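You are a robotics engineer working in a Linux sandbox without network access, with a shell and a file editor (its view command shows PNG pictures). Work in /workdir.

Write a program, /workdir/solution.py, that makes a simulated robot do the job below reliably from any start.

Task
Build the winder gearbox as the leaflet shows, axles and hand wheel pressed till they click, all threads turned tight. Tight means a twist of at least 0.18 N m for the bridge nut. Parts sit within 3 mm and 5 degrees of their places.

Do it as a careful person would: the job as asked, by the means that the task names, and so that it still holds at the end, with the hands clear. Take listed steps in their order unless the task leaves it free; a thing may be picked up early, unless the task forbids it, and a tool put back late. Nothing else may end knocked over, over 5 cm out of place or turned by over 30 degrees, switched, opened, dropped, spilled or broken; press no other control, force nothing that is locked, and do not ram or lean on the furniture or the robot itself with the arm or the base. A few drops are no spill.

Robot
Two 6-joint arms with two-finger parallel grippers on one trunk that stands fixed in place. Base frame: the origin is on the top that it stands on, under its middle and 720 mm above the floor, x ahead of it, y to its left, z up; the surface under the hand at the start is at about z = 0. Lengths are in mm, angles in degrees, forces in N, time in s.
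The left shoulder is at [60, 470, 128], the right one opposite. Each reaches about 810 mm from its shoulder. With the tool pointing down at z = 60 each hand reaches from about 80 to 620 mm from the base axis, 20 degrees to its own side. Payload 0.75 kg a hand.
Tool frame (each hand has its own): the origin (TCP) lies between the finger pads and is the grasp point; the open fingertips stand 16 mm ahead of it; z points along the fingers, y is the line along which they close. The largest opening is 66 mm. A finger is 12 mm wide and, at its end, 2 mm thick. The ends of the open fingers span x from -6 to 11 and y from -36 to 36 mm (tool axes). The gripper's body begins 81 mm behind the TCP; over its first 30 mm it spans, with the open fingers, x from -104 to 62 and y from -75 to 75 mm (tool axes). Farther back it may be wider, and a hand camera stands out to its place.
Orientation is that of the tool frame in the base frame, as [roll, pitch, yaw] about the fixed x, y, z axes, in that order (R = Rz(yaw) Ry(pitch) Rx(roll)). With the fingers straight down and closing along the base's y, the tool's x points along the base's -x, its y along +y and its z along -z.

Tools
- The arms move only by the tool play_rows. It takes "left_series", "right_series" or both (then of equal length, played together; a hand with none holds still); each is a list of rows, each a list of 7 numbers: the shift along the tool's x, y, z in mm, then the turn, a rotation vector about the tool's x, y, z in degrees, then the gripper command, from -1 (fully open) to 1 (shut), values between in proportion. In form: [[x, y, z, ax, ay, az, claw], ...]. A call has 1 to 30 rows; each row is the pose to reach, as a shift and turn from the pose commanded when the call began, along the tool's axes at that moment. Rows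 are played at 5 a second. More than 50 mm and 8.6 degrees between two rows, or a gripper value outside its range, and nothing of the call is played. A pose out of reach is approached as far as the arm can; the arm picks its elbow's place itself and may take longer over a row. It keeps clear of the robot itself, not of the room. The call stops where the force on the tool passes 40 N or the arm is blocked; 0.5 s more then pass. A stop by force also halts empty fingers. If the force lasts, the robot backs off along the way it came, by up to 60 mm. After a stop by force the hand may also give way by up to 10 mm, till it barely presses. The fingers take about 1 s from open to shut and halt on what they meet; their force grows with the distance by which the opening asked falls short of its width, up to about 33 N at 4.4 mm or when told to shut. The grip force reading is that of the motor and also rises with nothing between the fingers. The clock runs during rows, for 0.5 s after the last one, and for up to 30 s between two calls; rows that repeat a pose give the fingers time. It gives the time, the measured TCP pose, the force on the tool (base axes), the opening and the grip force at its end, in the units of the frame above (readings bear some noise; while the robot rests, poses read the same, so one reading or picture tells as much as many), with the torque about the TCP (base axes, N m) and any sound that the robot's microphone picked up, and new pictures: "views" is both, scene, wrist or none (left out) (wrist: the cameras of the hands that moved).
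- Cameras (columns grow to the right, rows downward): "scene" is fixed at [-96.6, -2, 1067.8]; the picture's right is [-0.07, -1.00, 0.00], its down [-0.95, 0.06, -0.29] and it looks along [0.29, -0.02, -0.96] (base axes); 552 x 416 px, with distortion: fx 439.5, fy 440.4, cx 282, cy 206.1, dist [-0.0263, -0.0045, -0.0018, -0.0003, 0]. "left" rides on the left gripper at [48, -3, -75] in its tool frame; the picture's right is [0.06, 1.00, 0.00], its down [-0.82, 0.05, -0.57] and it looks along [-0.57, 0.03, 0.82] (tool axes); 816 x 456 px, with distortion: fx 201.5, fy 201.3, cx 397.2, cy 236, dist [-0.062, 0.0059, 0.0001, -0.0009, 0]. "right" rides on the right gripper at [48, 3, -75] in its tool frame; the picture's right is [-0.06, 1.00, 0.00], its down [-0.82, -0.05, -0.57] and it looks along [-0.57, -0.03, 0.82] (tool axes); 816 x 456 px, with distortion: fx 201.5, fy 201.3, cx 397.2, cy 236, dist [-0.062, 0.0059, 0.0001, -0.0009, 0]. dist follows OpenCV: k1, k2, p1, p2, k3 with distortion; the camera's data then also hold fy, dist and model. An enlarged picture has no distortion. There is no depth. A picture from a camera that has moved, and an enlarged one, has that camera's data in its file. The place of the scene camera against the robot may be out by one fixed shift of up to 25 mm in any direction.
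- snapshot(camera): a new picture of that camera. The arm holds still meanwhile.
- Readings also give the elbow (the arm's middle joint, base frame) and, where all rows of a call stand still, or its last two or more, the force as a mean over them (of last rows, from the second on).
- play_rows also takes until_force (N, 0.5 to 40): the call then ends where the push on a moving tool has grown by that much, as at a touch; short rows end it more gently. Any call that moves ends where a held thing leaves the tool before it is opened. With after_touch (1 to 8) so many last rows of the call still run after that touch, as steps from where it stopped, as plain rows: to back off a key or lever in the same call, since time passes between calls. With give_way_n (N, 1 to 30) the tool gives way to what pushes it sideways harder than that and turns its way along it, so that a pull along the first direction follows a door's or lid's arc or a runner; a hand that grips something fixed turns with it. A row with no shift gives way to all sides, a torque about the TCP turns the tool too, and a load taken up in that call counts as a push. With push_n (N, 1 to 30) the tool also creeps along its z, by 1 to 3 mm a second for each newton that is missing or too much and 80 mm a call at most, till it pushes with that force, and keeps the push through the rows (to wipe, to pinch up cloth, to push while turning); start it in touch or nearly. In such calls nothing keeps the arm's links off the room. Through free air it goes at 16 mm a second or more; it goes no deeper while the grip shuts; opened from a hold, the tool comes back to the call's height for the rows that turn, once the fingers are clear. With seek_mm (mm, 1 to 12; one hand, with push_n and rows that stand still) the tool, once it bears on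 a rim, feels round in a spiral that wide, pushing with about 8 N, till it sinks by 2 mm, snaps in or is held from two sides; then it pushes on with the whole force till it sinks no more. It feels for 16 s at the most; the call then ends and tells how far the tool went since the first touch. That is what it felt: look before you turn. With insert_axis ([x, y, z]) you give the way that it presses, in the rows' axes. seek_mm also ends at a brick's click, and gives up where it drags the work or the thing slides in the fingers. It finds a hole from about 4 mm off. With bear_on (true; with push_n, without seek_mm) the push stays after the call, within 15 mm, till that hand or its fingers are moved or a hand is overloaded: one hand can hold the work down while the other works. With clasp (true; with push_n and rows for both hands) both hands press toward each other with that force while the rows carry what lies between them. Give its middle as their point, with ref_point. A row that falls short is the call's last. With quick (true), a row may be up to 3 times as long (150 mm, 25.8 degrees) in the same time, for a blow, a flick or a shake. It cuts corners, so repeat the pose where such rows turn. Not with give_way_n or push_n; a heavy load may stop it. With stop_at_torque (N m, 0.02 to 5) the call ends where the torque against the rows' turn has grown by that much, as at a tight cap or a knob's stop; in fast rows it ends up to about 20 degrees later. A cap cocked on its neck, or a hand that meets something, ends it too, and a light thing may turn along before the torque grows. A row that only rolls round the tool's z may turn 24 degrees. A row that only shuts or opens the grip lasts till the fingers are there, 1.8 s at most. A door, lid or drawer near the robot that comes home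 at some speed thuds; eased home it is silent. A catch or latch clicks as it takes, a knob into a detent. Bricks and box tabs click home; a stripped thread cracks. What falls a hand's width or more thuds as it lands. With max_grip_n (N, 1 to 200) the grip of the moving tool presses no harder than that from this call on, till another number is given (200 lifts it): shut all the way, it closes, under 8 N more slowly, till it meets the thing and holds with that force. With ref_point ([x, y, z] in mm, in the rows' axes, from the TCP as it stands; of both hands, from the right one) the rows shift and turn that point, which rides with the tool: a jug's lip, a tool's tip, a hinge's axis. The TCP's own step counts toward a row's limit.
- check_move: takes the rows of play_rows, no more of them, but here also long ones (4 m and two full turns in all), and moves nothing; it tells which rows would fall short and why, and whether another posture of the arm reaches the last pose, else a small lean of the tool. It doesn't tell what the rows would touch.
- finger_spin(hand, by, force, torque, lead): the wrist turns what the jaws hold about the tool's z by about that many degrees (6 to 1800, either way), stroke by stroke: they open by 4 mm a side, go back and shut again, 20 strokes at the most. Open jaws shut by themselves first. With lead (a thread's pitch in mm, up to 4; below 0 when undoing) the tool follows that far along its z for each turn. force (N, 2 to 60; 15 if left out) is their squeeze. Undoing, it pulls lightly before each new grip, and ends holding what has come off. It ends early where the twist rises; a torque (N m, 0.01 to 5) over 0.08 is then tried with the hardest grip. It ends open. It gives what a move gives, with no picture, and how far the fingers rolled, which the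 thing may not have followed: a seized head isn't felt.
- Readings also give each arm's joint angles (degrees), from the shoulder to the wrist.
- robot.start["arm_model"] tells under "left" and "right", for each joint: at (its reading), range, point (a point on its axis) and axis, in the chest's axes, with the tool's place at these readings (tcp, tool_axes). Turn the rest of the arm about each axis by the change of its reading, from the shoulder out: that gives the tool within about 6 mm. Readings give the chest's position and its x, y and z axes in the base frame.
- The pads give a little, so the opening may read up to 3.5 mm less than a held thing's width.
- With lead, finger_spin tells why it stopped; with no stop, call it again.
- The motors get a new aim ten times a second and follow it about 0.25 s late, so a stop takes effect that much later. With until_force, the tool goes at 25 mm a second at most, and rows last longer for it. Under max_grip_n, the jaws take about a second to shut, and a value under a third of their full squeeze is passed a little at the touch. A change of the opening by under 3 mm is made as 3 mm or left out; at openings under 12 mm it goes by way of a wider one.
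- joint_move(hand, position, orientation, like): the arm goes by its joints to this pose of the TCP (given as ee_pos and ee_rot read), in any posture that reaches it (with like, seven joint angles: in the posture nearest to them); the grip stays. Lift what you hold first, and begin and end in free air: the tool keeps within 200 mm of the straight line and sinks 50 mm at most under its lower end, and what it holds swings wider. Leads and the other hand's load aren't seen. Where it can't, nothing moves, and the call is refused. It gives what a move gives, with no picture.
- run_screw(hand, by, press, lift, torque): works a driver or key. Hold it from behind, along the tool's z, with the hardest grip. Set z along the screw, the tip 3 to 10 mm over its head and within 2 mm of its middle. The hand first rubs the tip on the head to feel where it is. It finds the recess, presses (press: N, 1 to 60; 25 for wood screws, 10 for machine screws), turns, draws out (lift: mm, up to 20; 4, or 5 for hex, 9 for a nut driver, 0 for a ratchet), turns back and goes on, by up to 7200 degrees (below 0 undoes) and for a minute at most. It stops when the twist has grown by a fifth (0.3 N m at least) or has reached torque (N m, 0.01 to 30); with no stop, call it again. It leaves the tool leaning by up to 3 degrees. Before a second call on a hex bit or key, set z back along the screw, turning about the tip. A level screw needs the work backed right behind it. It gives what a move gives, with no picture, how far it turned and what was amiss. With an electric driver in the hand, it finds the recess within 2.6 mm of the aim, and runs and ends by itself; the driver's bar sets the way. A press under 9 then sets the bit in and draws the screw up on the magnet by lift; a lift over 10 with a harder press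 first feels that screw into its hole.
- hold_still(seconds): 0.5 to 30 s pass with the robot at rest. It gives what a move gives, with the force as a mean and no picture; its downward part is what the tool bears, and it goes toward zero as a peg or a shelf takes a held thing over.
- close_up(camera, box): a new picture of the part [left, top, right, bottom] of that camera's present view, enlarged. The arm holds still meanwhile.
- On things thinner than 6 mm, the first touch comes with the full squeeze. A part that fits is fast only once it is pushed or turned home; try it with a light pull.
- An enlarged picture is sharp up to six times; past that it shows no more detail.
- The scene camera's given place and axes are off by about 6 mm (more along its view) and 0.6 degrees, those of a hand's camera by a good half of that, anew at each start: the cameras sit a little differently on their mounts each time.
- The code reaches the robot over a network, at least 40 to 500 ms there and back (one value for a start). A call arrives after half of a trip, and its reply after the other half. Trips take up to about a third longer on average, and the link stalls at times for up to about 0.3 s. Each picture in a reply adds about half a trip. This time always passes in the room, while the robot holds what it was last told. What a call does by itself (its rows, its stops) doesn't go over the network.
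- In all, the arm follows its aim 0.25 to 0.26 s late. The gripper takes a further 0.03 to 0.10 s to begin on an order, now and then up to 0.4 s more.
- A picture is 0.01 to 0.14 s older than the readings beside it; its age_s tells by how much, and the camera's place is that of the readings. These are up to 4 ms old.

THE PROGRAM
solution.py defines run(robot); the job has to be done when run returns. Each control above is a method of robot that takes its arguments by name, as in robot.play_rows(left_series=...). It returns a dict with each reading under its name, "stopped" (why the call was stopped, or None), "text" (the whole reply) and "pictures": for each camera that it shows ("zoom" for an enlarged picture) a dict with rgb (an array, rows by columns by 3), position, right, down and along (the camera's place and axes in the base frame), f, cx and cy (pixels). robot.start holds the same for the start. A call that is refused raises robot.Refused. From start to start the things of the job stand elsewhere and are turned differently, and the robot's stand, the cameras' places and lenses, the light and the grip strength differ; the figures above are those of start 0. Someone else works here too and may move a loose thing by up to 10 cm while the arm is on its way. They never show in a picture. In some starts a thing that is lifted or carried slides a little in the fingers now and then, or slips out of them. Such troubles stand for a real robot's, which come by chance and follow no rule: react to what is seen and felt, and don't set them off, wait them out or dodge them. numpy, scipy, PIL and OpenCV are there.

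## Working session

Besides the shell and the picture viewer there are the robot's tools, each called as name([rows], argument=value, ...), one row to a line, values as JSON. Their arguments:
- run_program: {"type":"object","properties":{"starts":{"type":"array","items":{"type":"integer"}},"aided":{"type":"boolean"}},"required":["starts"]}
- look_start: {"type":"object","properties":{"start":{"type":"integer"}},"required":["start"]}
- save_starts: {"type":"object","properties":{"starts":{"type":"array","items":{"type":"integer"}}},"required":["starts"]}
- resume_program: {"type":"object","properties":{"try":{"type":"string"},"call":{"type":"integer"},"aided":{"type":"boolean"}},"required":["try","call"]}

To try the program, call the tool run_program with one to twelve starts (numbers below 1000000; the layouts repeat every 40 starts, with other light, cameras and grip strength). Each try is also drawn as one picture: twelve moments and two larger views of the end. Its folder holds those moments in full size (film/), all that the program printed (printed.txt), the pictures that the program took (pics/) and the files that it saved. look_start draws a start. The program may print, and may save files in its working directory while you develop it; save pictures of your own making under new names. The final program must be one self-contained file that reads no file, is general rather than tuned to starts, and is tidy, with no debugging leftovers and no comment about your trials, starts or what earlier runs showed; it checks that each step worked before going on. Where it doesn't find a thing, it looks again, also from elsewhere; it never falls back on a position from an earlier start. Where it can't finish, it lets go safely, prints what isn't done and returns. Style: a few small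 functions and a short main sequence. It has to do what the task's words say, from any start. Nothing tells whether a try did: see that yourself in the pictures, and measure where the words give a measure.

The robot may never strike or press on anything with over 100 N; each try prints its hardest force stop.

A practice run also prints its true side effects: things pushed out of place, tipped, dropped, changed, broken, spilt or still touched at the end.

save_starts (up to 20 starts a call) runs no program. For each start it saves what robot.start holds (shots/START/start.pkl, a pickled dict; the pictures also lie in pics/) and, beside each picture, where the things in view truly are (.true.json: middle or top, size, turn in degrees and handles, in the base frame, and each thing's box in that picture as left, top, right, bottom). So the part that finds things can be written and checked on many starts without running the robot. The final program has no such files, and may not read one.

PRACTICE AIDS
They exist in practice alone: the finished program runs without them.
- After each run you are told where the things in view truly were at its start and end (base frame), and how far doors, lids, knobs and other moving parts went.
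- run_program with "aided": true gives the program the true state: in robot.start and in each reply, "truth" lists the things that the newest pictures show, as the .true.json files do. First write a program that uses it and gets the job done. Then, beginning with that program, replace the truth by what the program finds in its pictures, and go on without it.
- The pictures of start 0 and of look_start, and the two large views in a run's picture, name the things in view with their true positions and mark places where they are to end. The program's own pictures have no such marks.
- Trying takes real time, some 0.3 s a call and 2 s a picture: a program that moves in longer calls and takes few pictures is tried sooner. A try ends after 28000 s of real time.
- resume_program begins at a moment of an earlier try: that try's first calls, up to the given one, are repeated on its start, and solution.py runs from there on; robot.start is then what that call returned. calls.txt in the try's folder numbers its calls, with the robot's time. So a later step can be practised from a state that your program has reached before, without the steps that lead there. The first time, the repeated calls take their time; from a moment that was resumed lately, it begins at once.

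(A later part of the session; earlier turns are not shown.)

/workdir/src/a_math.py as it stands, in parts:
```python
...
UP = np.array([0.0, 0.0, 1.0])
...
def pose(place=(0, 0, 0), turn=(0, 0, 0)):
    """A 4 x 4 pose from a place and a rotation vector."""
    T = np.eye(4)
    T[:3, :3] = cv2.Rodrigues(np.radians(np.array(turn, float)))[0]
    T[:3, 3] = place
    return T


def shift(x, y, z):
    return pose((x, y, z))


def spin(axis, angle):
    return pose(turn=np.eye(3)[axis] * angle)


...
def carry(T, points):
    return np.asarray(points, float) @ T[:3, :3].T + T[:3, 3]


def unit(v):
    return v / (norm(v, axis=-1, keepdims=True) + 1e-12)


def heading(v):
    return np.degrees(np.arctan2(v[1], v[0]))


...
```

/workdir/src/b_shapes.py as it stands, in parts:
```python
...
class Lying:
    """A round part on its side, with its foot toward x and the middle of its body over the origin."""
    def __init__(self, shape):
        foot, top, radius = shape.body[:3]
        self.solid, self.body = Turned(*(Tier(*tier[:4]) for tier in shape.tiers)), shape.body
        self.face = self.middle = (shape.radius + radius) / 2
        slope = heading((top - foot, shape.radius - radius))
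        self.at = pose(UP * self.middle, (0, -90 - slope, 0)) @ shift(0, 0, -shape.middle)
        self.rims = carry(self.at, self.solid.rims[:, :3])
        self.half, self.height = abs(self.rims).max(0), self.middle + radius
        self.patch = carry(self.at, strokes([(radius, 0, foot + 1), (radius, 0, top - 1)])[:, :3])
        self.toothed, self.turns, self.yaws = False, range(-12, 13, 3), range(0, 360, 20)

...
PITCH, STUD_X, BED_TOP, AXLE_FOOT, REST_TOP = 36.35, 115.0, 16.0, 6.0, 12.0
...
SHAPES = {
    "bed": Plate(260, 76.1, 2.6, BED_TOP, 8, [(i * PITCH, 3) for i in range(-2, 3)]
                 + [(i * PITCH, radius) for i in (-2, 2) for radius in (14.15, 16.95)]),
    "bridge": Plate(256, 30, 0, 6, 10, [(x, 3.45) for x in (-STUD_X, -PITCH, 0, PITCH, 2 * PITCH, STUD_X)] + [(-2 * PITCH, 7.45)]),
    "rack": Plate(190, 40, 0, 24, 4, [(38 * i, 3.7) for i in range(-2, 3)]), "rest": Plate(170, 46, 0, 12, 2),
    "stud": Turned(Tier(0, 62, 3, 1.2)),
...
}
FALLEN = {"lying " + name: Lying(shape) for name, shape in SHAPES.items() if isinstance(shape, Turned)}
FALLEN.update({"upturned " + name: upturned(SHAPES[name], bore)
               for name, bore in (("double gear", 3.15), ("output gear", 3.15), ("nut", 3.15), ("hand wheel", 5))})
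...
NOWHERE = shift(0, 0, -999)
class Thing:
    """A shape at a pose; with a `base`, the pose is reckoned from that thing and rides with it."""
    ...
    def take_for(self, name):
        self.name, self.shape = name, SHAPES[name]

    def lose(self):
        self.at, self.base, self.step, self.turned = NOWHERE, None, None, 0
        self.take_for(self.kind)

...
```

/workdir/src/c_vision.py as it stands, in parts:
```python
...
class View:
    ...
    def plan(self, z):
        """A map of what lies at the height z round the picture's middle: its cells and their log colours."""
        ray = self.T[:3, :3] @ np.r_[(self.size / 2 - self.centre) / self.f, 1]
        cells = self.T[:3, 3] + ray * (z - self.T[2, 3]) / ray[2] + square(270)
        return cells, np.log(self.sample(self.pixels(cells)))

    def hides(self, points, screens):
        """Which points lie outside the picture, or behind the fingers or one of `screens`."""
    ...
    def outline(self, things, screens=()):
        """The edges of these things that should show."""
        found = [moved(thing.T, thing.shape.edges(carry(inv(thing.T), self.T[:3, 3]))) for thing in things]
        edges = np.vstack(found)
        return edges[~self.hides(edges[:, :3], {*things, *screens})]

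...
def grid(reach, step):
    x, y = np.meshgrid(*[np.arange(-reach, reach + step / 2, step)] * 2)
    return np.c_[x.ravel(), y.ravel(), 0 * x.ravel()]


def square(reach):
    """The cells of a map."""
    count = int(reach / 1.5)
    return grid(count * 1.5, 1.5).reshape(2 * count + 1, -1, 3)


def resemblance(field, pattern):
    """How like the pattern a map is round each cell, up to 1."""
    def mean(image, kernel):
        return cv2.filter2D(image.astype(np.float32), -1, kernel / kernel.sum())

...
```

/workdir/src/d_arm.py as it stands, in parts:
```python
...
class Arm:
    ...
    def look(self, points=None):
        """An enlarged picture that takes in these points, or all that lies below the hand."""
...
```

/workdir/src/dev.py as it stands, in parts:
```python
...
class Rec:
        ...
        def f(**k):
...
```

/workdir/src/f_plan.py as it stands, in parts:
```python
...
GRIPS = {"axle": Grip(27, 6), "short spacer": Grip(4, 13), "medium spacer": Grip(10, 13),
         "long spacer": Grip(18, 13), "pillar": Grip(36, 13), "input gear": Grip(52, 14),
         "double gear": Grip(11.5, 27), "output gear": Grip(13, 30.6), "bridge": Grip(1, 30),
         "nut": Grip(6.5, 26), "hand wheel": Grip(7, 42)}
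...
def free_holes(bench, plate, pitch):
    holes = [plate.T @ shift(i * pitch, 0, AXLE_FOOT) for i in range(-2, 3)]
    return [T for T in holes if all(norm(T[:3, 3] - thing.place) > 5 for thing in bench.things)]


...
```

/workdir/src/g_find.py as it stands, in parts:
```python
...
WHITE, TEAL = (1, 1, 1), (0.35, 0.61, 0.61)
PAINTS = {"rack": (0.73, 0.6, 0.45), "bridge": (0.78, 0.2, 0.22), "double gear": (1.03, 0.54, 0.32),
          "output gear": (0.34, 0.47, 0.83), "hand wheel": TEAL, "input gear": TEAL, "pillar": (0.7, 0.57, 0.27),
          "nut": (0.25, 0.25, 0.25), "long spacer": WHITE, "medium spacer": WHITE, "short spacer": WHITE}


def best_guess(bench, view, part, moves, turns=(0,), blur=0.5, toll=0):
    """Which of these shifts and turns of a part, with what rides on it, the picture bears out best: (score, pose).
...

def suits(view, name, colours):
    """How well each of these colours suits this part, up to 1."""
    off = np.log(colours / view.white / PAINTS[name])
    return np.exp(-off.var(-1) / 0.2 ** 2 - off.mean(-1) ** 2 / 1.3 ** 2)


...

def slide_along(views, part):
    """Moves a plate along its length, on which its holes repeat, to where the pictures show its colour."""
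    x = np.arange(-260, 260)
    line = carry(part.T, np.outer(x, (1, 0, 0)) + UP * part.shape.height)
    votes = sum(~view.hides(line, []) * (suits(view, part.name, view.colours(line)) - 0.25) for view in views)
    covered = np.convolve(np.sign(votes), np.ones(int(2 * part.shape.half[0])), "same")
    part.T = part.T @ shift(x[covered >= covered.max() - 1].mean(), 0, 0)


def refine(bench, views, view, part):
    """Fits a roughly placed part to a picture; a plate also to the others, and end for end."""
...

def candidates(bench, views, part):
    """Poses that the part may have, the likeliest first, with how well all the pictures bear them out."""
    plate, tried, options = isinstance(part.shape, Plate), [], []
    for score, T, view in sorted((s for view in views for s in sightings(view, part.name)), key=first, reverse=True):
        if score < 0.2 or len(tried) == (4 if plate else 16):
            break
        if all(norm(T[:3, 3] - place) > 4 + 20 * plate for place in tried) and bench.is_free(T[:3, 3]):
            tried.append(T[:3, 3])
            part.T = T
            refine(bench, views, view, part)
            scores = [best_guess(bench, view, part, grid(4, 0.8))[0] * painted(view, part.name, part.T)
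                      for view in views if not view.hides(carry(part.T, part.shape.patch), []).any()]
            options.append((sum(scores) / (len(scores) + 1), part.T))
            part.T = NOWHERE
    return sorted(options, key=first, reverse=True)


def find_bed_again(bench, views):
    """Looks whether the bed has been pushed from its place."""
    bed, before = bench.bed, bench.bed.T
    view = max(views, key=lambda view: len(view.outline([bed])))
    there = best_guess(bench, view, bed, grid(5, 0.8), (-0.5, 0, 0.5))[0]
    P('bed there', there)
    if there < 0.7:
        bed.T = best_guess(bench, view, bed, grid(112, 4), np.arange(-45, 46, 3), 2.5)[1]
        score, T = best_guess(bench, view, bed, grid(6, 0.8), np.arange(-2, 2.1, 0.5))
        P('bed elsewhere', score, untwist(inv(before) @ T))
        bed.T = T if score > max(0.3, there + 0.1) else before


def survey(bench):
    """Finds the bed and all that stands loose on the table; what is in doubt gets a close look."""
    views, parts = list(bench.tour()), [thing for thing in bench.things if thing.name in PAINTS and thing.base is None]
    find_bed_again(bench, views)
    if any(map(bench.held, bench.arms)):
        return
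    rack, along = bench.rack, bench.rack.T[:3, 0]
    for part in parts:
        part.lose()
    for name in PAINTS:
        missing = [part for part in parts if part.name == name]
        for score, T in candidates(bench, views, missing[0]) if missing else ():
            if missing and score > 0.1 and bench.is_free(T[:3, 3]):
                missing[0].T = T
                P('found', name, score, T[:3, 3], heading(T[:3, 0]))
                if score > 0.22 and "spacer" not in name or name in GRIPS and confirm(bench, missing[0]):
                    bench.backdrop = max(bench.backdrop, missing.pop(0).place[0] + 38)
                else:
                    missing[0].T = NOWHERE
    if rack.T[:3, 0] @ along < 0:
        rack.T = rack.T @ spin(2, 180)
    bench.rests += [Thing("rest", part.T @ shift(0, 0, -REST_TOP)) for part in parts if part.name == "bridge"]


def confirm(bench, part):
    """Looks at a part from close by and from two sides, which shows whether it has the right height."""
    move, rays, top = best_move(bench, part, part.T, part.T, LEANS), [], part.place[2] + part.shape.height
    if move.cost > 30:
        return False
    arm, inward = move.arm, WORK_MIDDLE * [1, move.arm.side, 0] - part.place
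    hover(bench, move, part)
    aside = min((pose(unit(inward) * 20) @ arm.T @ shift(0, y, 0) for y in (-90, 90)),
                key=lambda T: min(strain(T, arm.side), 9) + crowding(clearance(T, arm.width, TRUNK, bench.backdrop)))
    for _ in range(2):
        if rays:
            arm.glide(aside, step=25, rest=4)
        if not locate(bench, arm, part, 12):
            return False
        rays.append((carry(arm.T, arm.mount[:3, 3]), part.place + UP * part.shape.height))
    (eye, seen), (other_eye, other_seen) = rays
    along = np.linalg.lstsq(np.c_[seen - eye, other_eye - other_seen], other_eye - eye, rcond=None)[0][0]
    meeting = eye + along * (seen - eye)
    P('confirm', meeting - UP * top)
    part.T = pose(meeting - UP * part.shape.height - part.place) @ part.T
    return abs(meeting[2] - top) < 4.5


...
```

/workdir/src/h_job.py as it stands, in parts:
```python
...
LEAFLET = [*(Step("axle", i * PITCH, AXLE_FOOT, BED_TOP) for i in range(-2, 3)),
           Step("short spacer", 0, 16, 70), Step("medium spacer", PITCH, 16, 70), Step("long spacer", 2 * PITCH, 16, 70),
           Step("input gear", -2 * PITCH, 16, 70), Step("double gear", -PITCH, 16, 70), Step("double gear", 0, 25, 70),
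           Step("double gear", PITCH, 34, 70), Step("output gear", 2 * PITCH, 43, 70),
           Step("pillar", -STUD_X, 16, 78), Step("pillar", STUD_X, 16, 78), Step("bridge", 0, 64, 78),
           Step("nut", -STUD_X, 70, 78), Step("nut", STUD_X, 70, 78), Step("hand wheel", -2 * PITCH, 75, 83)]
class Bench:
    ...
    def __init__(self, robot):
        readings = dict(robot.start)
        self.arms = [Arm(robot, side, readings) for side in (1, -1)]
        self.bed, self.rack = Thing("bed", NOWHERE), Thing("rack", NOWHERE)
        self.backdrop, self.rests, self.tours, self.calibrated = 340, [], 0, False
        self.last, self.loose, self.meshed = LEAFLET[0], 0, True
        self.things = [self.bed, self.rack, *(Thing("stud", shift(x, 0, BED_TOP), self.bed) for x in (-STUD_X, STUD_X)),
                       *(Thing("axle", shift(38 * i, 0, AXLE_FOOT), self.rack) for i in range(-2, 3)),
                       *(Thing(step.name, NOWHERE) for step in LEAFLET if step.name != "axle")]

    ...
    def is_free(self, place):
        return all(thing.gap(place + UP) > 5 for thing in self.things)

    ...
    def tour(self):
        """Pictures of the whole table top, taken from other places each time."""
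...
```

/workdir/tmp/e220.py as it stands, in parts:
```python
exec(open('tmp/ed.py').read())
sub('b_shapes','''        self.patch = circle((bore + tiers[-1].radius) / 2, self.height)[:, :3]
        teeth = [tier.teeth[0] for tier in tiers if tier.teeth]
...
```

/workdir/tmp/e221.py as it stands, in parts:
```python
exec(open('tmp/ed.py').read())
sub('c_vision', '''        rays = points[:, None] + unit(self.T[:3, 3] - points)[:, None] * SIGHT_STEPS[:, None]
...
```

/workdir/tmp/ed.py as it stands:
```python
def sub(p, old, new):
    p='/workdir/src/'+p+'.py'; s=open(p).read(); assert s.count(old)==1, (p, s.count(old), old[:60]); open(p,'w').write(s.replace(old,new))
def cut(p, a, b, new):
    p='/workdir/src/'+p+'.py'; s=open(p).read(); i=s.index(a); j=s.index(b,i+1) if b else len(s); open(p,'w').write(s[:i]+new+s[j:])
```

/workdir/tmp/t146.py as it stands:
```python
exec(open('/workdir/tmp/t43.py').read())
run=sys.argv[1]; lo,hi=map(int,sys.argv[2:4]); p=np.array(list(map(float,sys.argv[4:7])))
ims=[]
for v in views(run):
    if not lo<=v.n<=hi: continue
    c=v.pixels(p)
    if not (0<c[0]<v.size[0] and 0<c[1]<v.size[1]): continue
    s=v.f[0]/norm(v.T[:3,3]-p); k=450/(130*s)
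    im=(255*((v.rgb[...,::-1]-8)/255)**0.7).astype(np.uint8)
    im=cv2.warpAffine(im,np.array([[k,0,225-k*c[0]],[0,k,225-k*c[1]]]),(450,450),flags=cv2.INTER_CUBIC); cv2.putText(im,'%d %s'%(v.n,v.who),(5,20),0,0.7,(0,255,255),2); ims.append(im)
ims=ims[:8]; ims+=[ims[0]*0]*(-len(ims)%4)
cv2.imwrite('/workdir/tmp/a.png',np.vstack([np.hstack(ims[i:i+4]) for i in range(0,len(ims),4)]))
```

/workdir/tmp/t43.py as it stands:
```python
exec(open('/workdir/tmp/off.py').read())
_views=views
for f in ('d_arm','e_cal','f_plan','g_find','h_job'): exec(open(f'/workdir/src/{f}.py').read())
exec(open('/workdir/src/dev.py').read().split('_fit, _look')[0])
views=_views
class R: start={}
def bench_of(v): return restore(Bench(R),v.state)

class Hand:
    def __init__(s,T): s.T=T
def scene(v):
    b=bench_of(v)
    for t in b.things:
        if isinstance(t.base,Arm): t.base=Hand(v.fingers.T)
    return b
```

View /workdir/tmp/tour_093_start1.png

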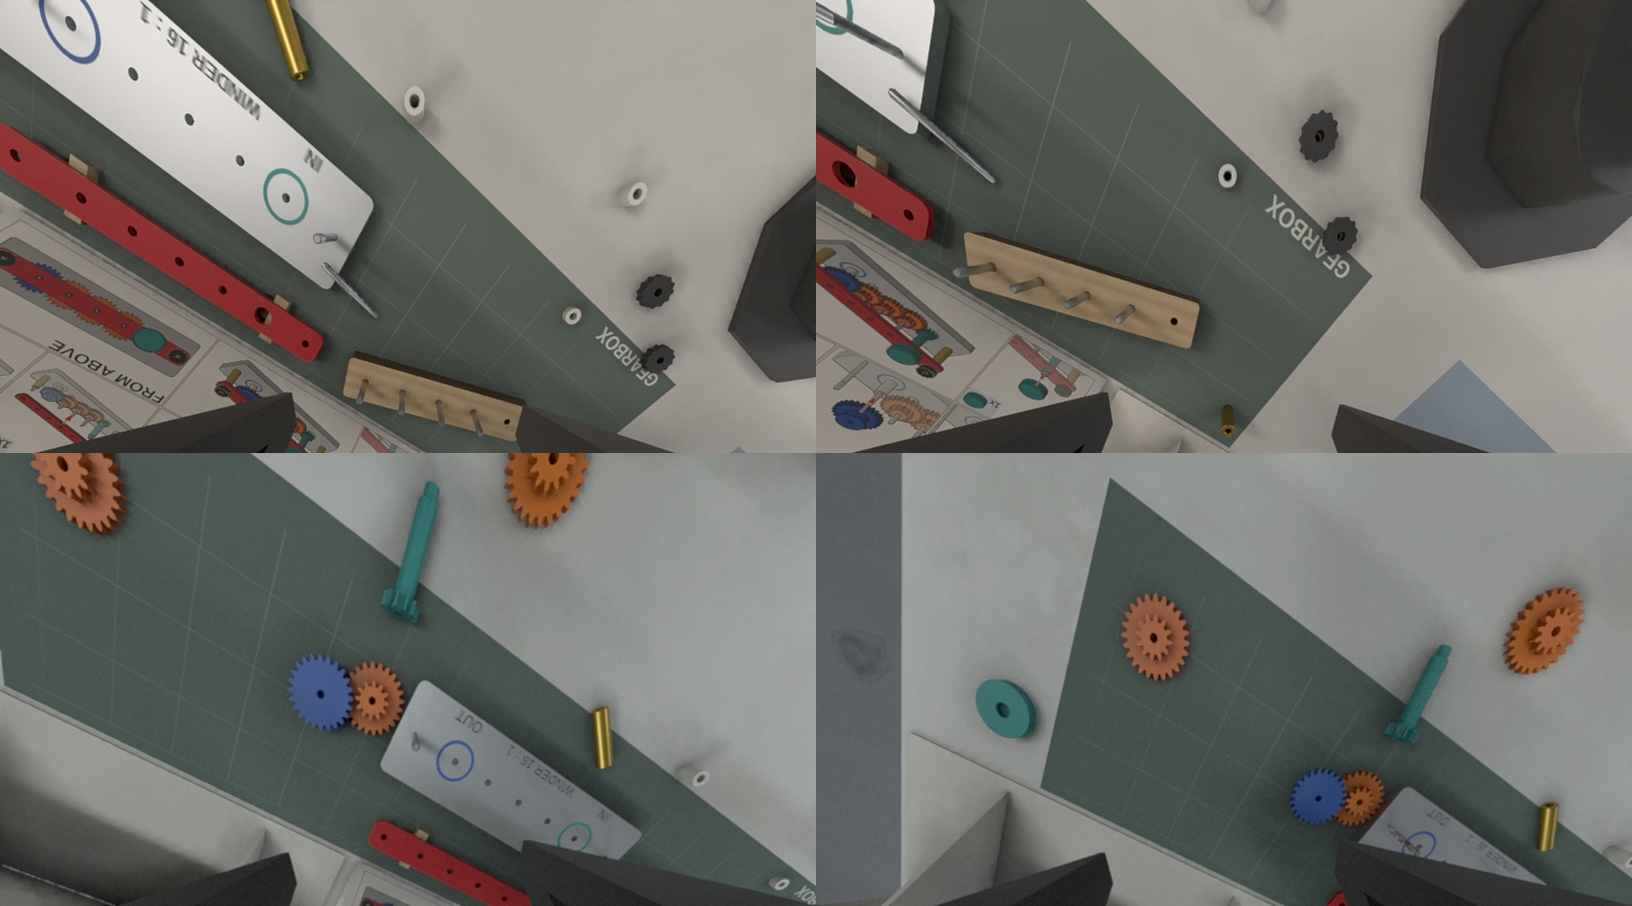

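```bash
cd /workdir && cat > tmp/e222.py <<'EOF'
exec(open('tmp/ed.py').read())
sub('g_find', '''"nut": (0.25, 0.25, 0.25), "long spacer": WHITE, "medium spacer": WHITE, "short spacer": WHITE}
''', '''"nut": (0.25, 0.25, 0.25), "long spacer": WHITE, "medium spacer": WHITE, "short spacer": WHITE,
          "axle": (0.7, 0.7, 0.7)}
''')
cut('g_find', 'def suits(', 'def slide_along', '''def suits(view, part, colours):
    """How well each of these colours suits this part, up to 1."""
    off = np.log(colours / view.white / PAINTS[part.kind])
    return np.exp(-off.var(-1) / 0.2 ** 2 - off.mean(-1) ** 2 / 1.3 ** 2)


def painted(view, part, T):
    """How well the colour on top of what stands at T suits this part."""
    return suits(view, part, np.median(view.colours(carry(T, part.shape.patch)), axis=0))


def sightings(view, part):
    """Where something of this part's outline and colour shows in the picture, as (score, pose, view)."""
    name, shape, paint, found = part.name, part.shape, np.log(PAINTS[part.kind]), []
    cells, colours = view.plan(shape.face + REST_TOP * (name == "bridge"))
    field = colours @ unit(paint - paint.mean() + 0.001)
    around = square(shape.half[0] + 8)
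    bore = norm(around, axis=2) < 2.9
    for yaw in shape.yaws:
        gap = shape.gap(carry(spin(2, -yaw), around + UP * (shape.face - 0.1)))
        outside = (gap > 0) * (gap < 3 + shape.half[1] / 4) * (10 * bore + (name != "nut"))
        scores = resemblance(field, (gap < 0) - outside)
        for score, place in peaks(cells, abs(scores) if name in FALLEN else scores, 24 if name == "nut" else 8):
            T = pose(place - UP * shape.face, (0, 0, yaw))
            found.append((score * painted(view, part, T), T, view))
    return found


''')
sub('g_find', 'suits(view, part.name, view.colours(line))', 'suits(view, part, view.colours(line))')
sub('g_find', 'sightings(view, part.name)', 'sightings(view, part)')
sub('g_find', 'painted(view, part.name, part.T)', 'painted(view, part, part.T)')
EOF
python3 tmp/e222.py && cat > tmp/t153.py <<'EOF'
exec(open('/workdir/tmp/t43.py').read())
def P(*a): pass
import os
for run in sys.argv[1:]:
    V=[v for v in views(run) if v.who=='tour'][-10:]
    truth={}
    for v in V:
        for t in v.truth or []: truth[(t['name'],tuple(t['centre']))]=t
    b=scene(V[-1]); print('==',run)
    parts=[t for t in b.things if t.kind in PAINTS and t.base is None and t.kind not in ('rack','bridge')]
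    for p in parts: p.lose()
    for kind in PAINTS:
        ps=[p for p in parts if p.kind==kind]
        if not ps: continue
        print(kind, [(t['centre'],t['tilt'],t['yaw']) for t in truth.values() if kind in t['name'] and not (kind=='axle' and t['tilt']<9)])
        for name in [n for n in SHAPES if n.endswith(kind) and n!='axle']:
            if name in ('lying double gear','lying output gear','lying hand wheel'): continue
            t0=time.time(); ps[0].take_for(name)
            C=candidates(b,V,ps[0]); ps[0].lose()
            print('    %-22s %.1fs'%(name,time.time()-t0),' '.join('%.2f(%d %d %d)'%(s,*T[:2,3],heading(T[:3,0])) for s,T in C[:5]),flush=True)
EOF
(python3 tmp/t153.py 093_start1 093_start3 > tmp/o1.txt & python3 tmp/t153.py 093_start2 093_start4 > tmp/o2.txt; wait); cat tmp/o1.txt tmp/o2.txt
```

```text
== 093_start1
double gear [([301.0, -185.0, 9.0], 0, -71.0), ([282.0, -402.0, 9.0], 0, 165.0), ([137.0, -142.0, 9.0], 0, -129.0)]
    double gear            1.6s 0.38(137 -141 3) 0.37(139 -144 3) 0.37(276 -408 26) 0.29(302 -191 3) 0.29(303 -191 3)
    upturned double gear   1.7s 0.22(272 -405 11) 0.22(275 -407 11) 0.20(138 -143 18) 0.17(302 -190 18) 0.15(270 -399 11)
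output gear [([317.0, -223.0, 10.0], 180, -151.0)]
    output gear            0.8s 0.17(318 -231 11) 0.13(318 -226 11)
    upturned output gear   0.7s 0.43(316 -229 11)
hand wheel []
    hand wheel             1.0s 0.43(374 -505 0) 0.42(374 -504 0) 0.28(367 -497 0) 0.13(196 -204 0) 0.10(198 -199 0)
    upturned hand wheel    0.8s 0.43(374 -504 0) 0.43(374 -505 0) 0.23(367 -495 0) 0.10(232 -196 0)
input gear [([211.0, -196.0, 10.0], 98, 91.0)]
    input gear             0.8s 0.06(234 -194 14)
    lying input gear       12.0s 0.32(212 -198 6) 0.31(212 -200 6) 0.17(202 -202 8) 0.15(215 -198 -171) 0.14(200 -200 8)
pillar [([230.0, 5.0, 7.0], 90, 142.0), ([400.0, 410.0, 24.0], 0, -168.0)]
    pillar                 0.9s 0.43(412 394 0) 0.39(413 398 0) 0.06(251 27 0) 0.05(228 41 0) 0.04(231 -34 0)
    lying pillar           8.7s 0.35(238 0 49) 0.35(237 0 48) 0.22(237 5 53) 0.13(230 2 48) 0.10(298 -171 26)
nut []
    nut                    1.0s 0.61(229 385 7) 0.60(195 331 22) 0.59(199 333 22) 0.53(233 388 7) 0.50(228 381 7)
    lying nut              7.9s 0.28(428 165 8) 0.26(195 333 109) 0.26(324 103 -94) 0.25(199 331 112) 0.24(230 384 80)
    upturned nut           1.2s 0.33(198 334 22) 0.33(198 331 22) 0.33(194 330 22) 0.31(233 390 7) 0.29(234 386 7)
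long spacer [([214.0, 97.0, 13.0], 0, 132.0)]
    long spacer            1.1s 0.66(221 90 0) 0.57(166 252 0) 0.48(171 255 0) 0.46(164 255 0) 0.33(245 340 0)
    lying long spacer      8.3s 0.18(490 231 -128) 0.18(257 -592 -3) 0.17(-46 405 -3) 0.16(258 -598 92) 0.13(352 -472 3)
medium spacer [([156.0, 261.0, 9.0], 0, -148.0)]
    medium spacer          1.2s 0.59(168 258 0) 0.45(223 86 0) 0.45(219 91 0) 0.44(225 90 0) 0.42(247 286 0)
    lying medium spacer    7.9s 0.29(254 288 140) 0.18(164 251 136) 0.17(257 -592 -3) 0.15(497 234 152) 0.14(257 -612 3)
short spacer [([239.0, 295.0, 4.0], 0, 74.0)]
    short spacer           1.1s 0.61(252 290 0) 0.55(242 340 0) 0.48(171 261 0) 0.46(169 255 0) 0.45(245 404 0)
    lying short spacer     7.8s 0.25(512 116 50) 0.24(217 96 -12) 0.20(167 256 45) 0.20(241 401 136) 0.19(496 144 166)
axle [([338.0, 119.0, 13.0], 70, -28.0)]
    lying axle             10.7s 0.36(346 115 80) 0.24(366 -471 0) 0.23(471 -159 -3) 0.21(381 -473 -3) 0.21(276 432 -3)
== 093_start3
double gear [([341.0, -219.0, 12.0], 163, 99.0), ([200.0, -486.0, 9.0], 0, -140.0), ([149.0, -316.0, 9.0], 0, -169.0)]
    double gear            1.0s 0.35(147 -317 26) 0.35(150 -318 26) 0.33(198 -487 26) 0.18(339 -222 22)
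    upturned double gear   1.3s 0.28(337 -220 7) 0.18(145 -312 11) 0.17(146 -317 26) 0.16(200 -489 26) 0.13(194 -483 11)
output gear [([373.0, -400.0, 10.0], 0, -88.0)]
    output gear            0.6s 0.42(370 -403 0) 0.06(353 -400 3)
    upturned output gear   0.8s 0.17(367 -401 0) 0.12(367 -394 0) 0.12(366 -408 0) 0.11(360 -395 0) 0.01(415 628 3)
hand wheel []
    hand wheel             0.8s 0.65(307 -301 0) 0.65(307 -302 0) 0.63(304 -302 0) 0.61(304 -302 0) 0.20(295 -310 0)
    upturned hand wheel    0.6s 0.56(307 -302 0) 0.55(307 -301 0) 0.55(306 -302 0) 0.53(304 -302 0) 0.00(474 -141 0)
input gear [([330.0, -275.0, 34.0], 0, 42.0)]
    input gear             0.9s 0.29(326 -277 0) 0.08(300 -294 0) 0.06(296 -299 0) 0.06(315 -310 22) 0.06(294 -301 14)
    lying input gear       12.0s 0.13(310 -298 49) 0.12(323 -294 72) 0.12(302 -294 36) 0.12(310 -284 9) 0.11(309 -296 22)
pillar [([318.0, 351.0, 24.0], 0, 94.0), ([253.0, -26.0, 24.0], 0, 90.0)]
    pillar                 0.6s 0.58(253 -28 0) 0.51(322 346 0)
    lying pillar           7.7s 0.17(324 342 106) 0.11(144 -310 9) 0.10(252 -24 -83) 0.09(203 -488 -88) 0.09(148 -319 -137)
nut []
    nut                    0.9s 0.65(231 68 14) 0.56(300 139 14) 0.21(289 147 22) 0.13(289 128 14) 0.07(342 219 0)
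    lying nut              8.5s 0.25(293 143 172) 0.22(228 75 113) 0.21(293 149 -25) 0.18(295 148 131) 0.17(298 148 106)
    upturned nut           1.5s 0.30(231 69 14) 0.28(301 136 14) 0.21(231 75 7) 0.21(231 74 0) 0.20(294 148 7)
long spacer [([147.0, 62.0, 6.0], 90, 57.0)]
    long spacer            1.1s 0.52(197 161 0) 0.49(192 161 0) 0.46(192 165 0) 0.35(315 307 0) 0.31(315 318 0)
    lying long spacer      7.6s 0.43(148 59 -34) 0.43(148 62 146) 0.22(147 68 -7) 0.20(515 -190 3) 0.17(464 188 3)
medium spacer [([193.0, 166.0, 9.0], 0, -38.0)]
    medium spacer          1.0s 0.63(194 162 0) 0.44(312 307 0) 0.39(317 312 0) 0.37(315 303 0) 0.28(237 239 0)
    lying medium spacer    7.9s 0.34(318 310 131) 0.25(145 61 146) 0.25(153 58 146) 0.22(210 -102 59) 0.18(314 306 49)
short spacer [([314.0, 312.0, 4.0], 0, -148.0)]
    short spacer           0.9s 0.75(318 307 0) 0.54(235 242 0) 0.52(232 246 0) 0.51(236 246 0) 0.48(236 305 0)
    lying short spacer     7.0s 0.34(144 61 53) 0.33(149 60 63) 0.32(144 64 48) 0.29(153 55 53) 0.28(317 313 83)
axle [([269.0, -37.0, 3.0], 90, -24.0)]
    lying axle             9.5s 0.23(246 -555 0) 0.23(475 181 0) 0.22(255 334 12) 0.21(402 -557 -3) 0.20(285 340 0)
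== 093_start2
double gear [([312.0, -307.0, 9.0], 0, 61.0), ([208.0, -198.0, 9.0], 0, 175.0), ([208.0, -375.0, 9.0], 0, 162.0)]
    double gear            1.0s 0.45(312 -306 14) 0.44(208 -374 26) 0.35(211 -197 11) 0.09(298 -309 14)
    upturned double gear   1.9s 0.30(313 -303 0) 0.29(307 -306 0) 0.28(311 -308 0) 0.25(206 -371 11) 0.23(209 -373 26)
output gear [([255.0, -176.0, 10.0], 0, 175.0)]
    output gear            0.7s 0.41(258 -176 11) 0.41(256 -174 11)
    upturned output gear   0.8s 0.17(259 -176 11) 0.14(252 -172 11) 0.13(250 -179 11) 0.10(256 -182 11)
hand wheel []
    hand wheel             0.8s 0.29(288 -137 0) 0.28(287 -138 0) 0.12(414 -209 0) 0.08(405 -209 0) 0.04(421 -240 0)
    upturned hand wheel    0.6s 0.25(287 -138 0) 0.06(415 -246 0) 0.00(547 185 0)
input gear [([416.0, -223.0, 10.0], 98, -174.0)]
    input gear             0.6s 0.04(272 -169 7)
    lying input gear       12.5s 0.23(418 -224 -69) 0.21(417 -224 -65) 0.15(416 -215 -68) 0.15(419 -227 103) 0.10(271 -137 -109)
pillar [([311.0, 311.0, 7.0], 90, -125.0), ([246.0, 323.0, 7.0], 90, 77.0)]
    pillar                 0.8s 0.06(297 300 0) 0.06(249 310 0) 0.05(236 302 0) 0.04(270 296 0) 0.03(291 344 0)
    lying pillar           7.8s 0.42(312 308 143) 0.41(310 312 146) 0.37(248 321 163) 0.36(310 314 154) 0.34(249 324 166)
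nut []
    nut                    0.9s 0.52(95 207 7) 0.16(377 59 0) 0.13(369 89 22) 0.11(351 70 14) 0.11(89 406 0)
    lying nut              7.6s 0.32(252 -9 -177) 0.26(251 40 -177) 0.25(250 74 -177) 0.16(127 482 -10) 0.14(103 214 63)
    upturned nut           1.1s 0.31(96 206 7) 0.30(94 207 7) 0.22(530 136 22) 0.19(410 651 22) 0.13(27 368 7)
long spacer [([358.0, 48.0, 13.0], 0, -165.0)]
    long spacer            1.0s 0.48(358 48 0) 0.45(361 49 0) 0.31(238 347 0) 0.27(144 88 0) 0.25(234 363 0)
    lying long spacer      8.0s 0.27(127 -562 3) 0.21(309 715 103) 0.18(454 -565 -12) 0.17(128 -554 48) 0.16(260 -592 92)
medium spacer [([335.0, 72.0, 9.0], 0, 173.0)]
    medium spacer          1.0s 0.50(339 73 0) 0.48(363 47 0) 0.40(145 88 0) 0.37(365 42 0) 0.37(143 93 0)
    lying medium spacer    7.9s 0.22(122 -562 -7) 0.20(363 47 143) 0.18(210 -338 3) 0.15(235 576 0) 0.15(258 -643 -6)
short spacer [([143.0, 88.0, 4.0], 0, 172.0)]
    short spacer           1.2s 0.63(148 87 0) 0.49(235 350 0) 0.48(340 71 0) 0.40(231 345 0) 0.39(233 355 0)
    lying short spacer     7.5s 0.33(146 94 112) 0.23(118 -557 -177) 0.21(214 -92 168) 0.18(151 83 91) 0.17(506 133 50)
axle [([314.0, 163.0, 3.0], 90, 130.0)]
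    lying axle             9.9s 0.42(314 161 40) 0.27(255 440 9) 0.24(151 -577 0) 0.20(282 -462 0) 0.20(376 -583 0)
== 093_start4
double gear [([332.0, -265.0, 9.0], 0, 64.0), ([244.0, -229.0, 9.0], 0, -99.0), ([127.0, -81.0, 9.0], 0, -150.0)]
    double gear            1.2s 0.42(249 -228 7) 0.38(252 -225 7) 0.33(131 -82 14) 0.23(340 -261 18) 0.07(332 -268 22)
    upturned double gear   2.2s 0.25(248 -223 22) 0.25(252 -226 7) 0.24(250 -231 22) 0.20(247 -228 22) 0.17(337 -264 3)
output gear [([239.0, -465.0, 10.0], 0, 56.0)]
    output gear            0.7s 0.38(247 -464 11) 0.37(251 -461 11) 0.00(545 162 7)
    upturned output gear   0.7s 0.15(251 -459 11) 0.14(248 -467 11) 0.12(245 -456 11)
hand wheel []
    hand wheel             1.1s 0.42(156 -147 0) 0.42(155 -149 0) 0.41(153 -149 0) 0.29(156 -140 0) 0.08(245 -462 0)
    upturned hand wheel    0.9s 0.43(156 -147 0) 0.36(153 -149 0) 0.21(155 -136 0) 0.08(245 -456 0) 0.05(278 -192 0)
input gear [([254.0, -192.0, 10.0], 98, 141.0)]
    input gear             0.7s 0.07(278 -208 14) 0.04(158 -144 22)
    lying input gear       12.0s 0.21(262 -189 -40) 0.15(266 -190 127) 0.15(253 -184 -31) 0.09(249 -177 -28) 0.09(268 -195 -48)
pillar [([174.0, 212.0, 7.0], 90, 63.0), ([134.0, 223.0, 24.0], 0, 111.0)]
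    pillar                 0.7s 0.58(134 220 0) 0.16(181 210 0) 0.07(150 226 0) 0.05(148 207 0) 0.04(180 190 0)
    lying pillar           7.9s 0.37(174 212 154) 0.12(154 216 -3) 0.11(153 219 163) 0.10(118 231 -31) 0.08(335 -261 131)
nut []
    nut                    0.9s 0.55(238 447 0) 0.18(241 437 22) 0.14(380 65 0) 0.13(-52 416 14) 0.13(65 405 7)
    lying nut              7.8s 0.33(37 63 -16) 0.23(239 457 89) 0.22(291 134 92) 0.16(350 174 92) 0.14(-8 12 -77)
    upturned nut           1.1s 0.28(237 448 0) 0.19(236 455 0) 0.18(333 -38 22) 0.14(-7 26 22) 0.09(-47 23 0)
long spacer [([253.0, 303.0, 13.0], 0, -175.0)]
    long spacer            0.9s 0.71(251 304 0) 0.41(200 214 0) 0.40(205 210 0) 0.33(200 209 0) 0.29(185 392 0)
    lying long spacer      8.1s 0.28(399 372 91) 0.21(252 305 103) 0.20(167 -112 88) 0.18(441 231 -6) 0.17(532 261 151)
medium spacer [([203.0, 213.0, 9.0], 0, 7.0)]
    medium spacer          1.0s 0.72(203 214 0) 0.49(255 306 0) 0.46(250 309 0) 0.46(217 384 0) 0.44(213 388 0)
    lying medium spacer    7.8s 0.32(204 212 131) 0.29(214 393 -3) 0.28(207 213 88) 0.27(250 309 100) 0.25(398 363 -3)
short spacer [([219.0, 390.0, 4.0], 0, 126.0)]
    short spacer           0.9s 0.76(216 391 0) 0.57(206 212 0) 0.47(201 215 0) 0.47(180 397 0) 0.45(176 397 0)
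    lying short spacer     7.9s 0.37(517 -179 86) 0.22(402 -170 12) 0.22(178 452 68) 0.21(401 -177 0) 0.19(404 -428 -3)
axle [([367.0, 335.0, 27.0], 90, 19.0)]
    lying axle             9.4s 0.36(413 144 77) 0.35(425 196 77) 0.33(412 146 80) 0.29(420 176 77) 0.27(415 162 77)
```

```bash
cd /workdir && python3 tmp/t146.py 093_start3 190 220 269 -37 3 && cat > tmp/t154.py <<'EOF'
exec(open('/workdir/tmp/t43.py').read())
def P(*a): pass
for run,xy in (('093_start3',(269,-37)),('093_start8',(337,148)),('093_start2',(314,163))):
    V=[v for v in views(run) if v.who=='tour'][-10:]
    b=scene(V[-1]); p=next(t for t in b.things if t.name=='axle' and t.base is None); p.take_for('lying axle')
    S=sorted((s for v in V for s in sightings(v,p)),key=first,reverse=True)
    print(run,[(i,round(float(s),2),v.n,(np.median(v.colours(carry(T,p.shape.patch)),axis=0)/v.white).round(2)) for i,(s,T,v) in enumerate(S) if norm(T[:2,3]-xy)<12][:6])
    print([(round(float(s),2),T[:2,3].round()) for s,T,v in S[:25]])
EOF
python3 tmp/t154.py
```

```text
093_start3 [(98, 0.47, 208, array([0.55, 0.56, 0.56], dtype=float32)), (100, 0.47, 208, array([0.55, 0.56, 0.56], dtype=float32)), (103, 0.47, 196, array([0.77, 0.79, 0.82], dtype=float32)), (105, 0.47, 196, array([0.77, 0.79, 0.82], dtype=float32)), (808, 0.22, 198, array([0.28, 0.31, 0.27], dtype=float32)), (809, 0.22, 198, array([0.28, 0.31, 0.27], dtype=float32))]
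[(0.6, array([ 106., -133.])), (0.59, array([ 106., -133.])), (0.59, array([483., 193.])), (0.59, array([483., 193.])), (0.58, array([ 144., -162.])), (0.58, array([ 144., -162.])), (0.57, array([ 127., -150.])), (0.57, array([ 127., -150.])), (0.57, array([ 166., -178.])), (0.57, array([ 166., -178.])), (0.57, array([287., 339.])), (0.57, array([287., 339.])), (0.56, array([ 181., -189.])), (0.56, array([ 181., -189.])), (0.56, array([286., 337.])), (0.56, array([286., 337.])), (0.55, array([479., 163.])), (0.55, array([ 405., -559.])), (0.55, array([ 405., -559.])), (0.55, array([479., 163.])), (0.55, array([ 126., -150.])), (0.54, array([ 126., -150.])), (0.54, array([478., 180.])), (0.54, array([478., 180.])), (0.54, array([488., 160.]))]
093_start8 [(8, 0.69, 188, array([0.57, 0.59, 0.6 ], dtype=float32)), (11, 0.65, 186, array([0.54, 0.56, 0.57], dtype=float32)), (12, 0.65, 186, array([0.54, 0.56, 0.57], dtype=float32)), (13, 0.64, 182, array([0.69, 0.7 , 0.71], dtype=float32)), (14, 0.64, 182, array([0.69, 0.7 , 0.71], dtype=float32)), (952, 0.19, 188, array([0.15, 0.18, 0.17], dtype=float32))]
[(0.86, array([ 183., -577.])), (0.86, array([ 183., -577.])), (0.86, array([ 169., -577.])), (0.86, array([ 169., -577.])), (0.83, array([ 265., -577.])), (0.83, array([ 265., -577.])), (0.79, array([ 334., -577.])), (0.79, array([ 334., -577.])), (0.69, array([337., 151.])), (0.65, array([ 481., -142.])), (0.65, array([ 481., -142.])), (0.65, array([333., 148.])), (0.65, array([333., 148.])), (0.64, array([338., 151.])), (0.64, array([338., 151.])), (0.6, array([520., 299.])), (0.6, array([520., 299.])), (0.6, array([535., 299.])), (0.6, array([535., 299.])), (0.56, array([363., 445.])), (0.56, array([363., 445.])), (0.55, array([289., 110.])), (0.55, array([289., 110.])),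 (0.54, array([-81., 410.])), (0.54, array([-81., 410.]))]
093_start2 [(0, 0.81, 192, array([0.72, 0.74, 0.76], dtype=float32)), (1, 0.81, 192, array([0.72, 0.74, 0.76], dtype=float32)), (4, 0.72, 194, array([0.78, 0.8 , 0.82], dtype=float32)), (5, 0.71, 188, array([0.54, 0.55, 0.56], dtype=float32)), (6, 0.71, 188, array([0.54, 0.55, 0.56], dtype=float32)), (7, 0.7, 194, array([0.64, 0.66, 0.7 ], dtype=float32))]
[(0.81, array([316., 162.])), (0.81, array([316., 162.])), (0.78, array([ 156., -576.])), (0.78, array([ 156., -576.])), (0.72, array([315., 165.])), (0.71, array([318., 165.])), (0.71, array([318., 165.])), (0.7, array([316., 165.])), (0.7, array([ 484., -149.])), (0.7, array([ 484., -149.])), (0.6, array([534., 296.])), (0.6, array([534., 296.])), (0.57, array([409., 567.])), (0.57, array([409., 567.])), (0.55, array([259., 443.])), (0.55, array([259., 443.])), (0.55, array([ 527., -577.])), (0.55, array([ 527., -577.])), (0.54, array([ 541., -577.])), (0.54, array([ 541., -577.])), (0.54, array([511., 234.])), (0.54, array([ 292., -463.])), (0.54, array([ 292., -463.])), (0.54, array([ 313., -462.])), (0.54, array([ 313., -462.]))]
```

View /workdir/tmp/a.png

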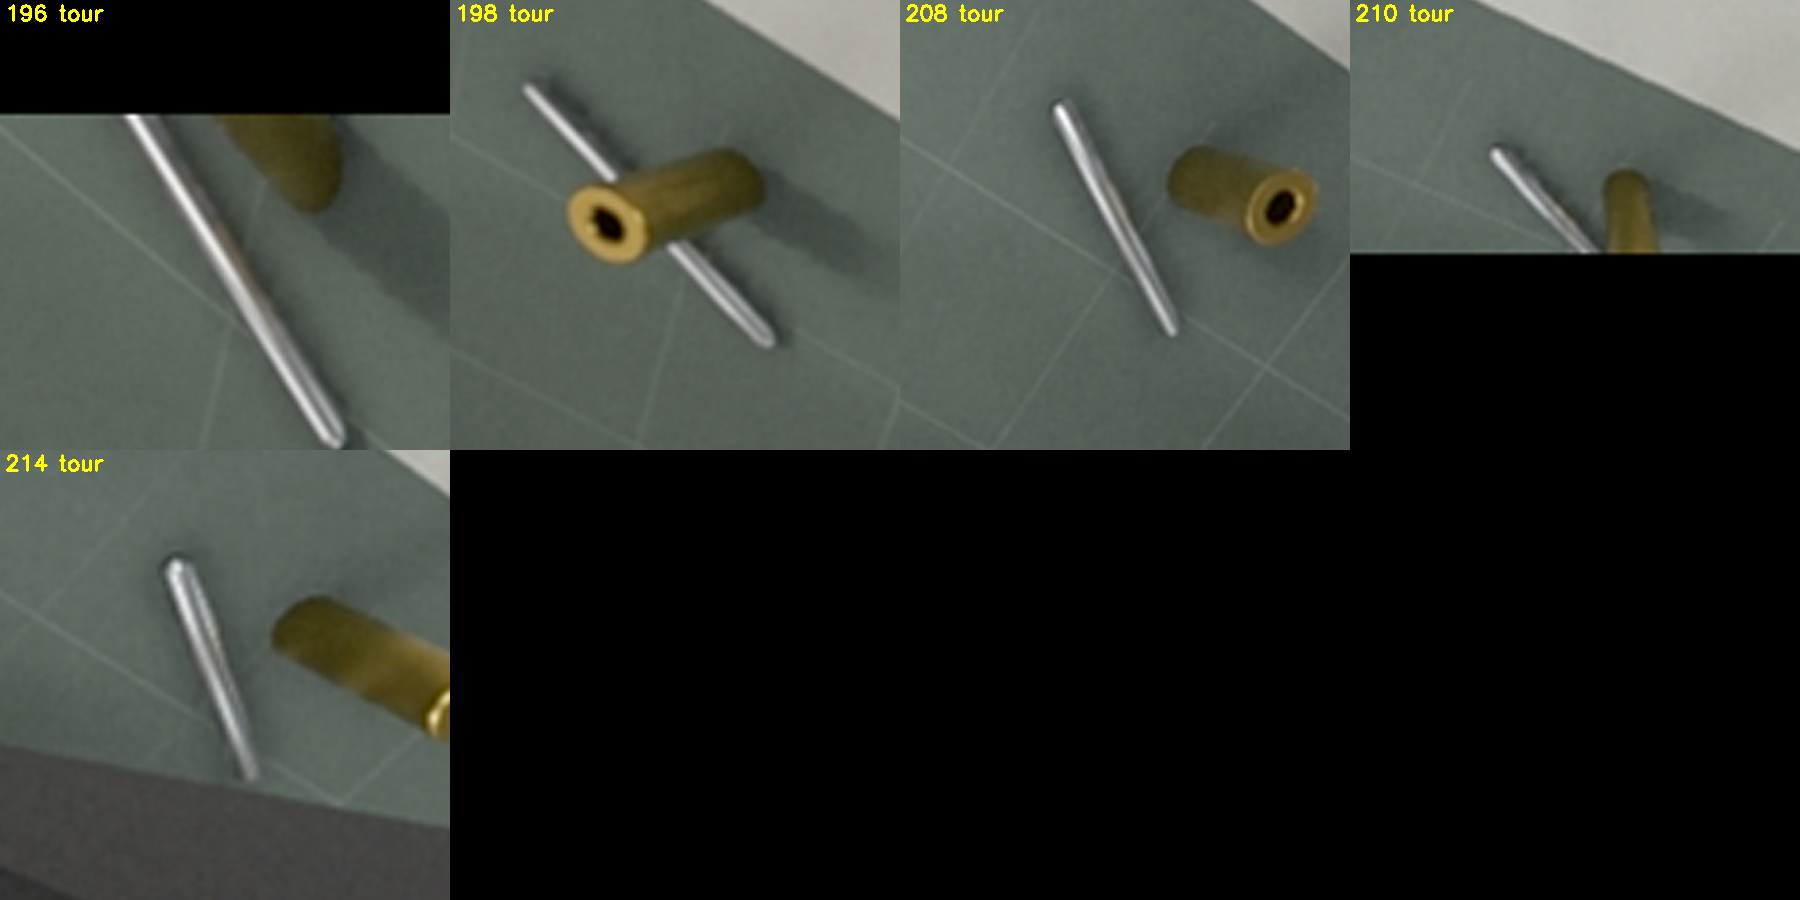

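```bash
cd /workdir && cat > tmp/e223.py <<'EOF'
exec(open('tmp/ed.py').read())
sub('b_shapes', "self.toothed, self.turns, self.yaws = False, range(-12, 13, 3), range(0, 360, 20)",
 "self.toothed, self.turns, self.yaws = False, range(-9, 10, 3), range(0, 360 if shape.toothed else 180, 10)")
sub('b_shapes', '''FALLEN = {"lying " + name: Lying(shape) for name, shape in SHAPES.items() if isinstance(shape, Turned)}
''', '''FALLEN = {"lying " + name: Lying(shape) for name, shape in SHAPES.items() if shape.half[0] < 14}
''')
cut('g_find', 'def candidates(', 'def find_bed_again', '''def candidates(bench, views, part, name):
    """Poses that the part may have under this name, as (how well all the pictures bear it out, name, pose)."""
    part.take_for(name)
    plate, tried, options = isinstance(part.shape, Plate), [], []
    for score, T, view in sorted((s for view in views for s in sightings(view, part)), key=first, reverse=True):
        if score < 0.2 or len(tried) == (4 if plate else 32 if name in FALLEN else 16):
            break
        if all(norm(T[:3, 3] - place) > 4 + 20 * plate for place in tried) and bench.is_free(T[:3, 3]):
            tried.append(T[:3, 3])
            part.T = T
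            refine(bench, views, view, part)
            options.append((evidence(bench, views, part), name, part.T))
            part.T = NOWHERE
    return options


def evidence(bench, views, part):
    """How well those pictures that should show the part bear it out, up to 1."""
    scores = [best_guess(bench, view, part, grid(4, 0.8))[0] * painted(view, part, part.T)
              for view in views if not view.hides(carry(part.T, part.shape.patch), []).any()]
    return sum(scores) / (len(scores) + 1)


def find(bench, views, parts, names):
    """Places these like parts, which may go by any of these names; what is in doubt gets a close look."""
    options = [option for name in names for option in candidates(bench, views, parts[0], name)]
    for score, name, T in sorted(options, key=first, reverse=True):
        if parts and score > 0.1 and bench.is_free(T[:3, 3]):
            parts[0].take_for(name)
            parts[0].T, sure = T, score > 0.22 and "spacer" not in name and name not in FALLEN
            P('found', name, score, T[:3, 3], heading(T[:3, 0]))
            if sure or name in GRIPS and confirm(bench, parts[0]):
                bench.backdrop = max(bench.backdrop, parts.pop(0).place[0] + 38 * (name not in FALLEN))
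            else:
                parts[0].lose()
    for part in parts:
        part.lose()


def find_in_rack(bench, views, axles):
    """Looks for lost axles in the rack's free holes; returns those still missing."""
    for T in free_holes(bench, bench.rack, 38):
        seen = Thing("axle", T)
        scores = [best_guess(bench, view, seen, grid(3, 0.8))[0] for view in views if len(view.outline([seen], bench.things)) > 100]
        P('rack hole', np.array(scores))
        if axles and sum(scores) > 0.25 * len(scores):
            axles[0].base = bench.rack
            axles.pop(0).T = T
    return axles


''')
cut('g_find', 'def survey(', 'def confirm(', '''def survey(bench):
    """Finds the bed and all that stands loose on the table; the kind of part that was in hand last may have fallen."""
    views, parts = list(bench.tour()), [thing for thing in bench.things if thing.base is None and thing is not bench.bed]
    find_bed_again(bench, views)
    if any(map(bench.held, bench.arms)):
        return
    rack, along = bench.rack, bench.rack.T[:3, 0]
    for part in parts:
        part.lose()
    for kind in sorted(PAINTS, key=lambda kind: kind == bench.handled):
        missing = [part for part in parts if part.kind == kind]
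        names = [kind] * (kind != "axle") + [name for name in FALLEN if name.endswith(kind) and kind == bench.handled]
        if kind == "axle" and missing:
            missing = find_in_rack(bench, views, missing)
        if missing:
            find(bench, views, missing, names)
        if kind == "rack" and rack.T[:3, 0] @ along < 0:
            rack.T = rack.T @ spin(2, 180)
    bench.rests += [Thing("rest", part.T @ shift(0, 0, -REST_TOP)) for part in parts if part.name == "bridge"]


''')
sub('h_job', "self.last, self.loose, self.meshed = LEAFLET[0], 0, True", "self.last, self.handled, self.loose, self.meshed = LEAFLET[0], None, 0, True")
EOF
python3 tmp/e223.py; python3 tmp/lint.py | grep -v "unused local"; python3 - <<'EOF'
exec(open('/workdir/tmp/t43.py').read())
print(list(FALLEN))
EOF
```

```text
undefined top above
unused: ['main', 'os', 'run', 'say', 'snap', 'stand_up', 'time', 'upturned']
unused attrs: []
unknown attrs: ['Random', '__dict__', '_getframe', '_replace', 'as_euler', 'as_rotvec', 'bevel', 'choice', 'co_name', 'cost', 'entry', 'f_code', 'foot', 'format_exc', 'goal', 'lean', 'lstsq', 'normal', 'pick_yaw', 'pincher', 'place_yaw', 'points', 'setter', 'solve', 'teeth', 'top', 'uniform', 'uv', 'write', 'x', 'z']
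['lying stud', 'lying axle', 'lying short spacer', 'lying medium spacer', 'lying long spacer', 'lying pillar', 'lying input gear', 'lying nut', 'upturned double gear', 'upturned output gear', 'upturned nut', 'upturned hand wheel']
```

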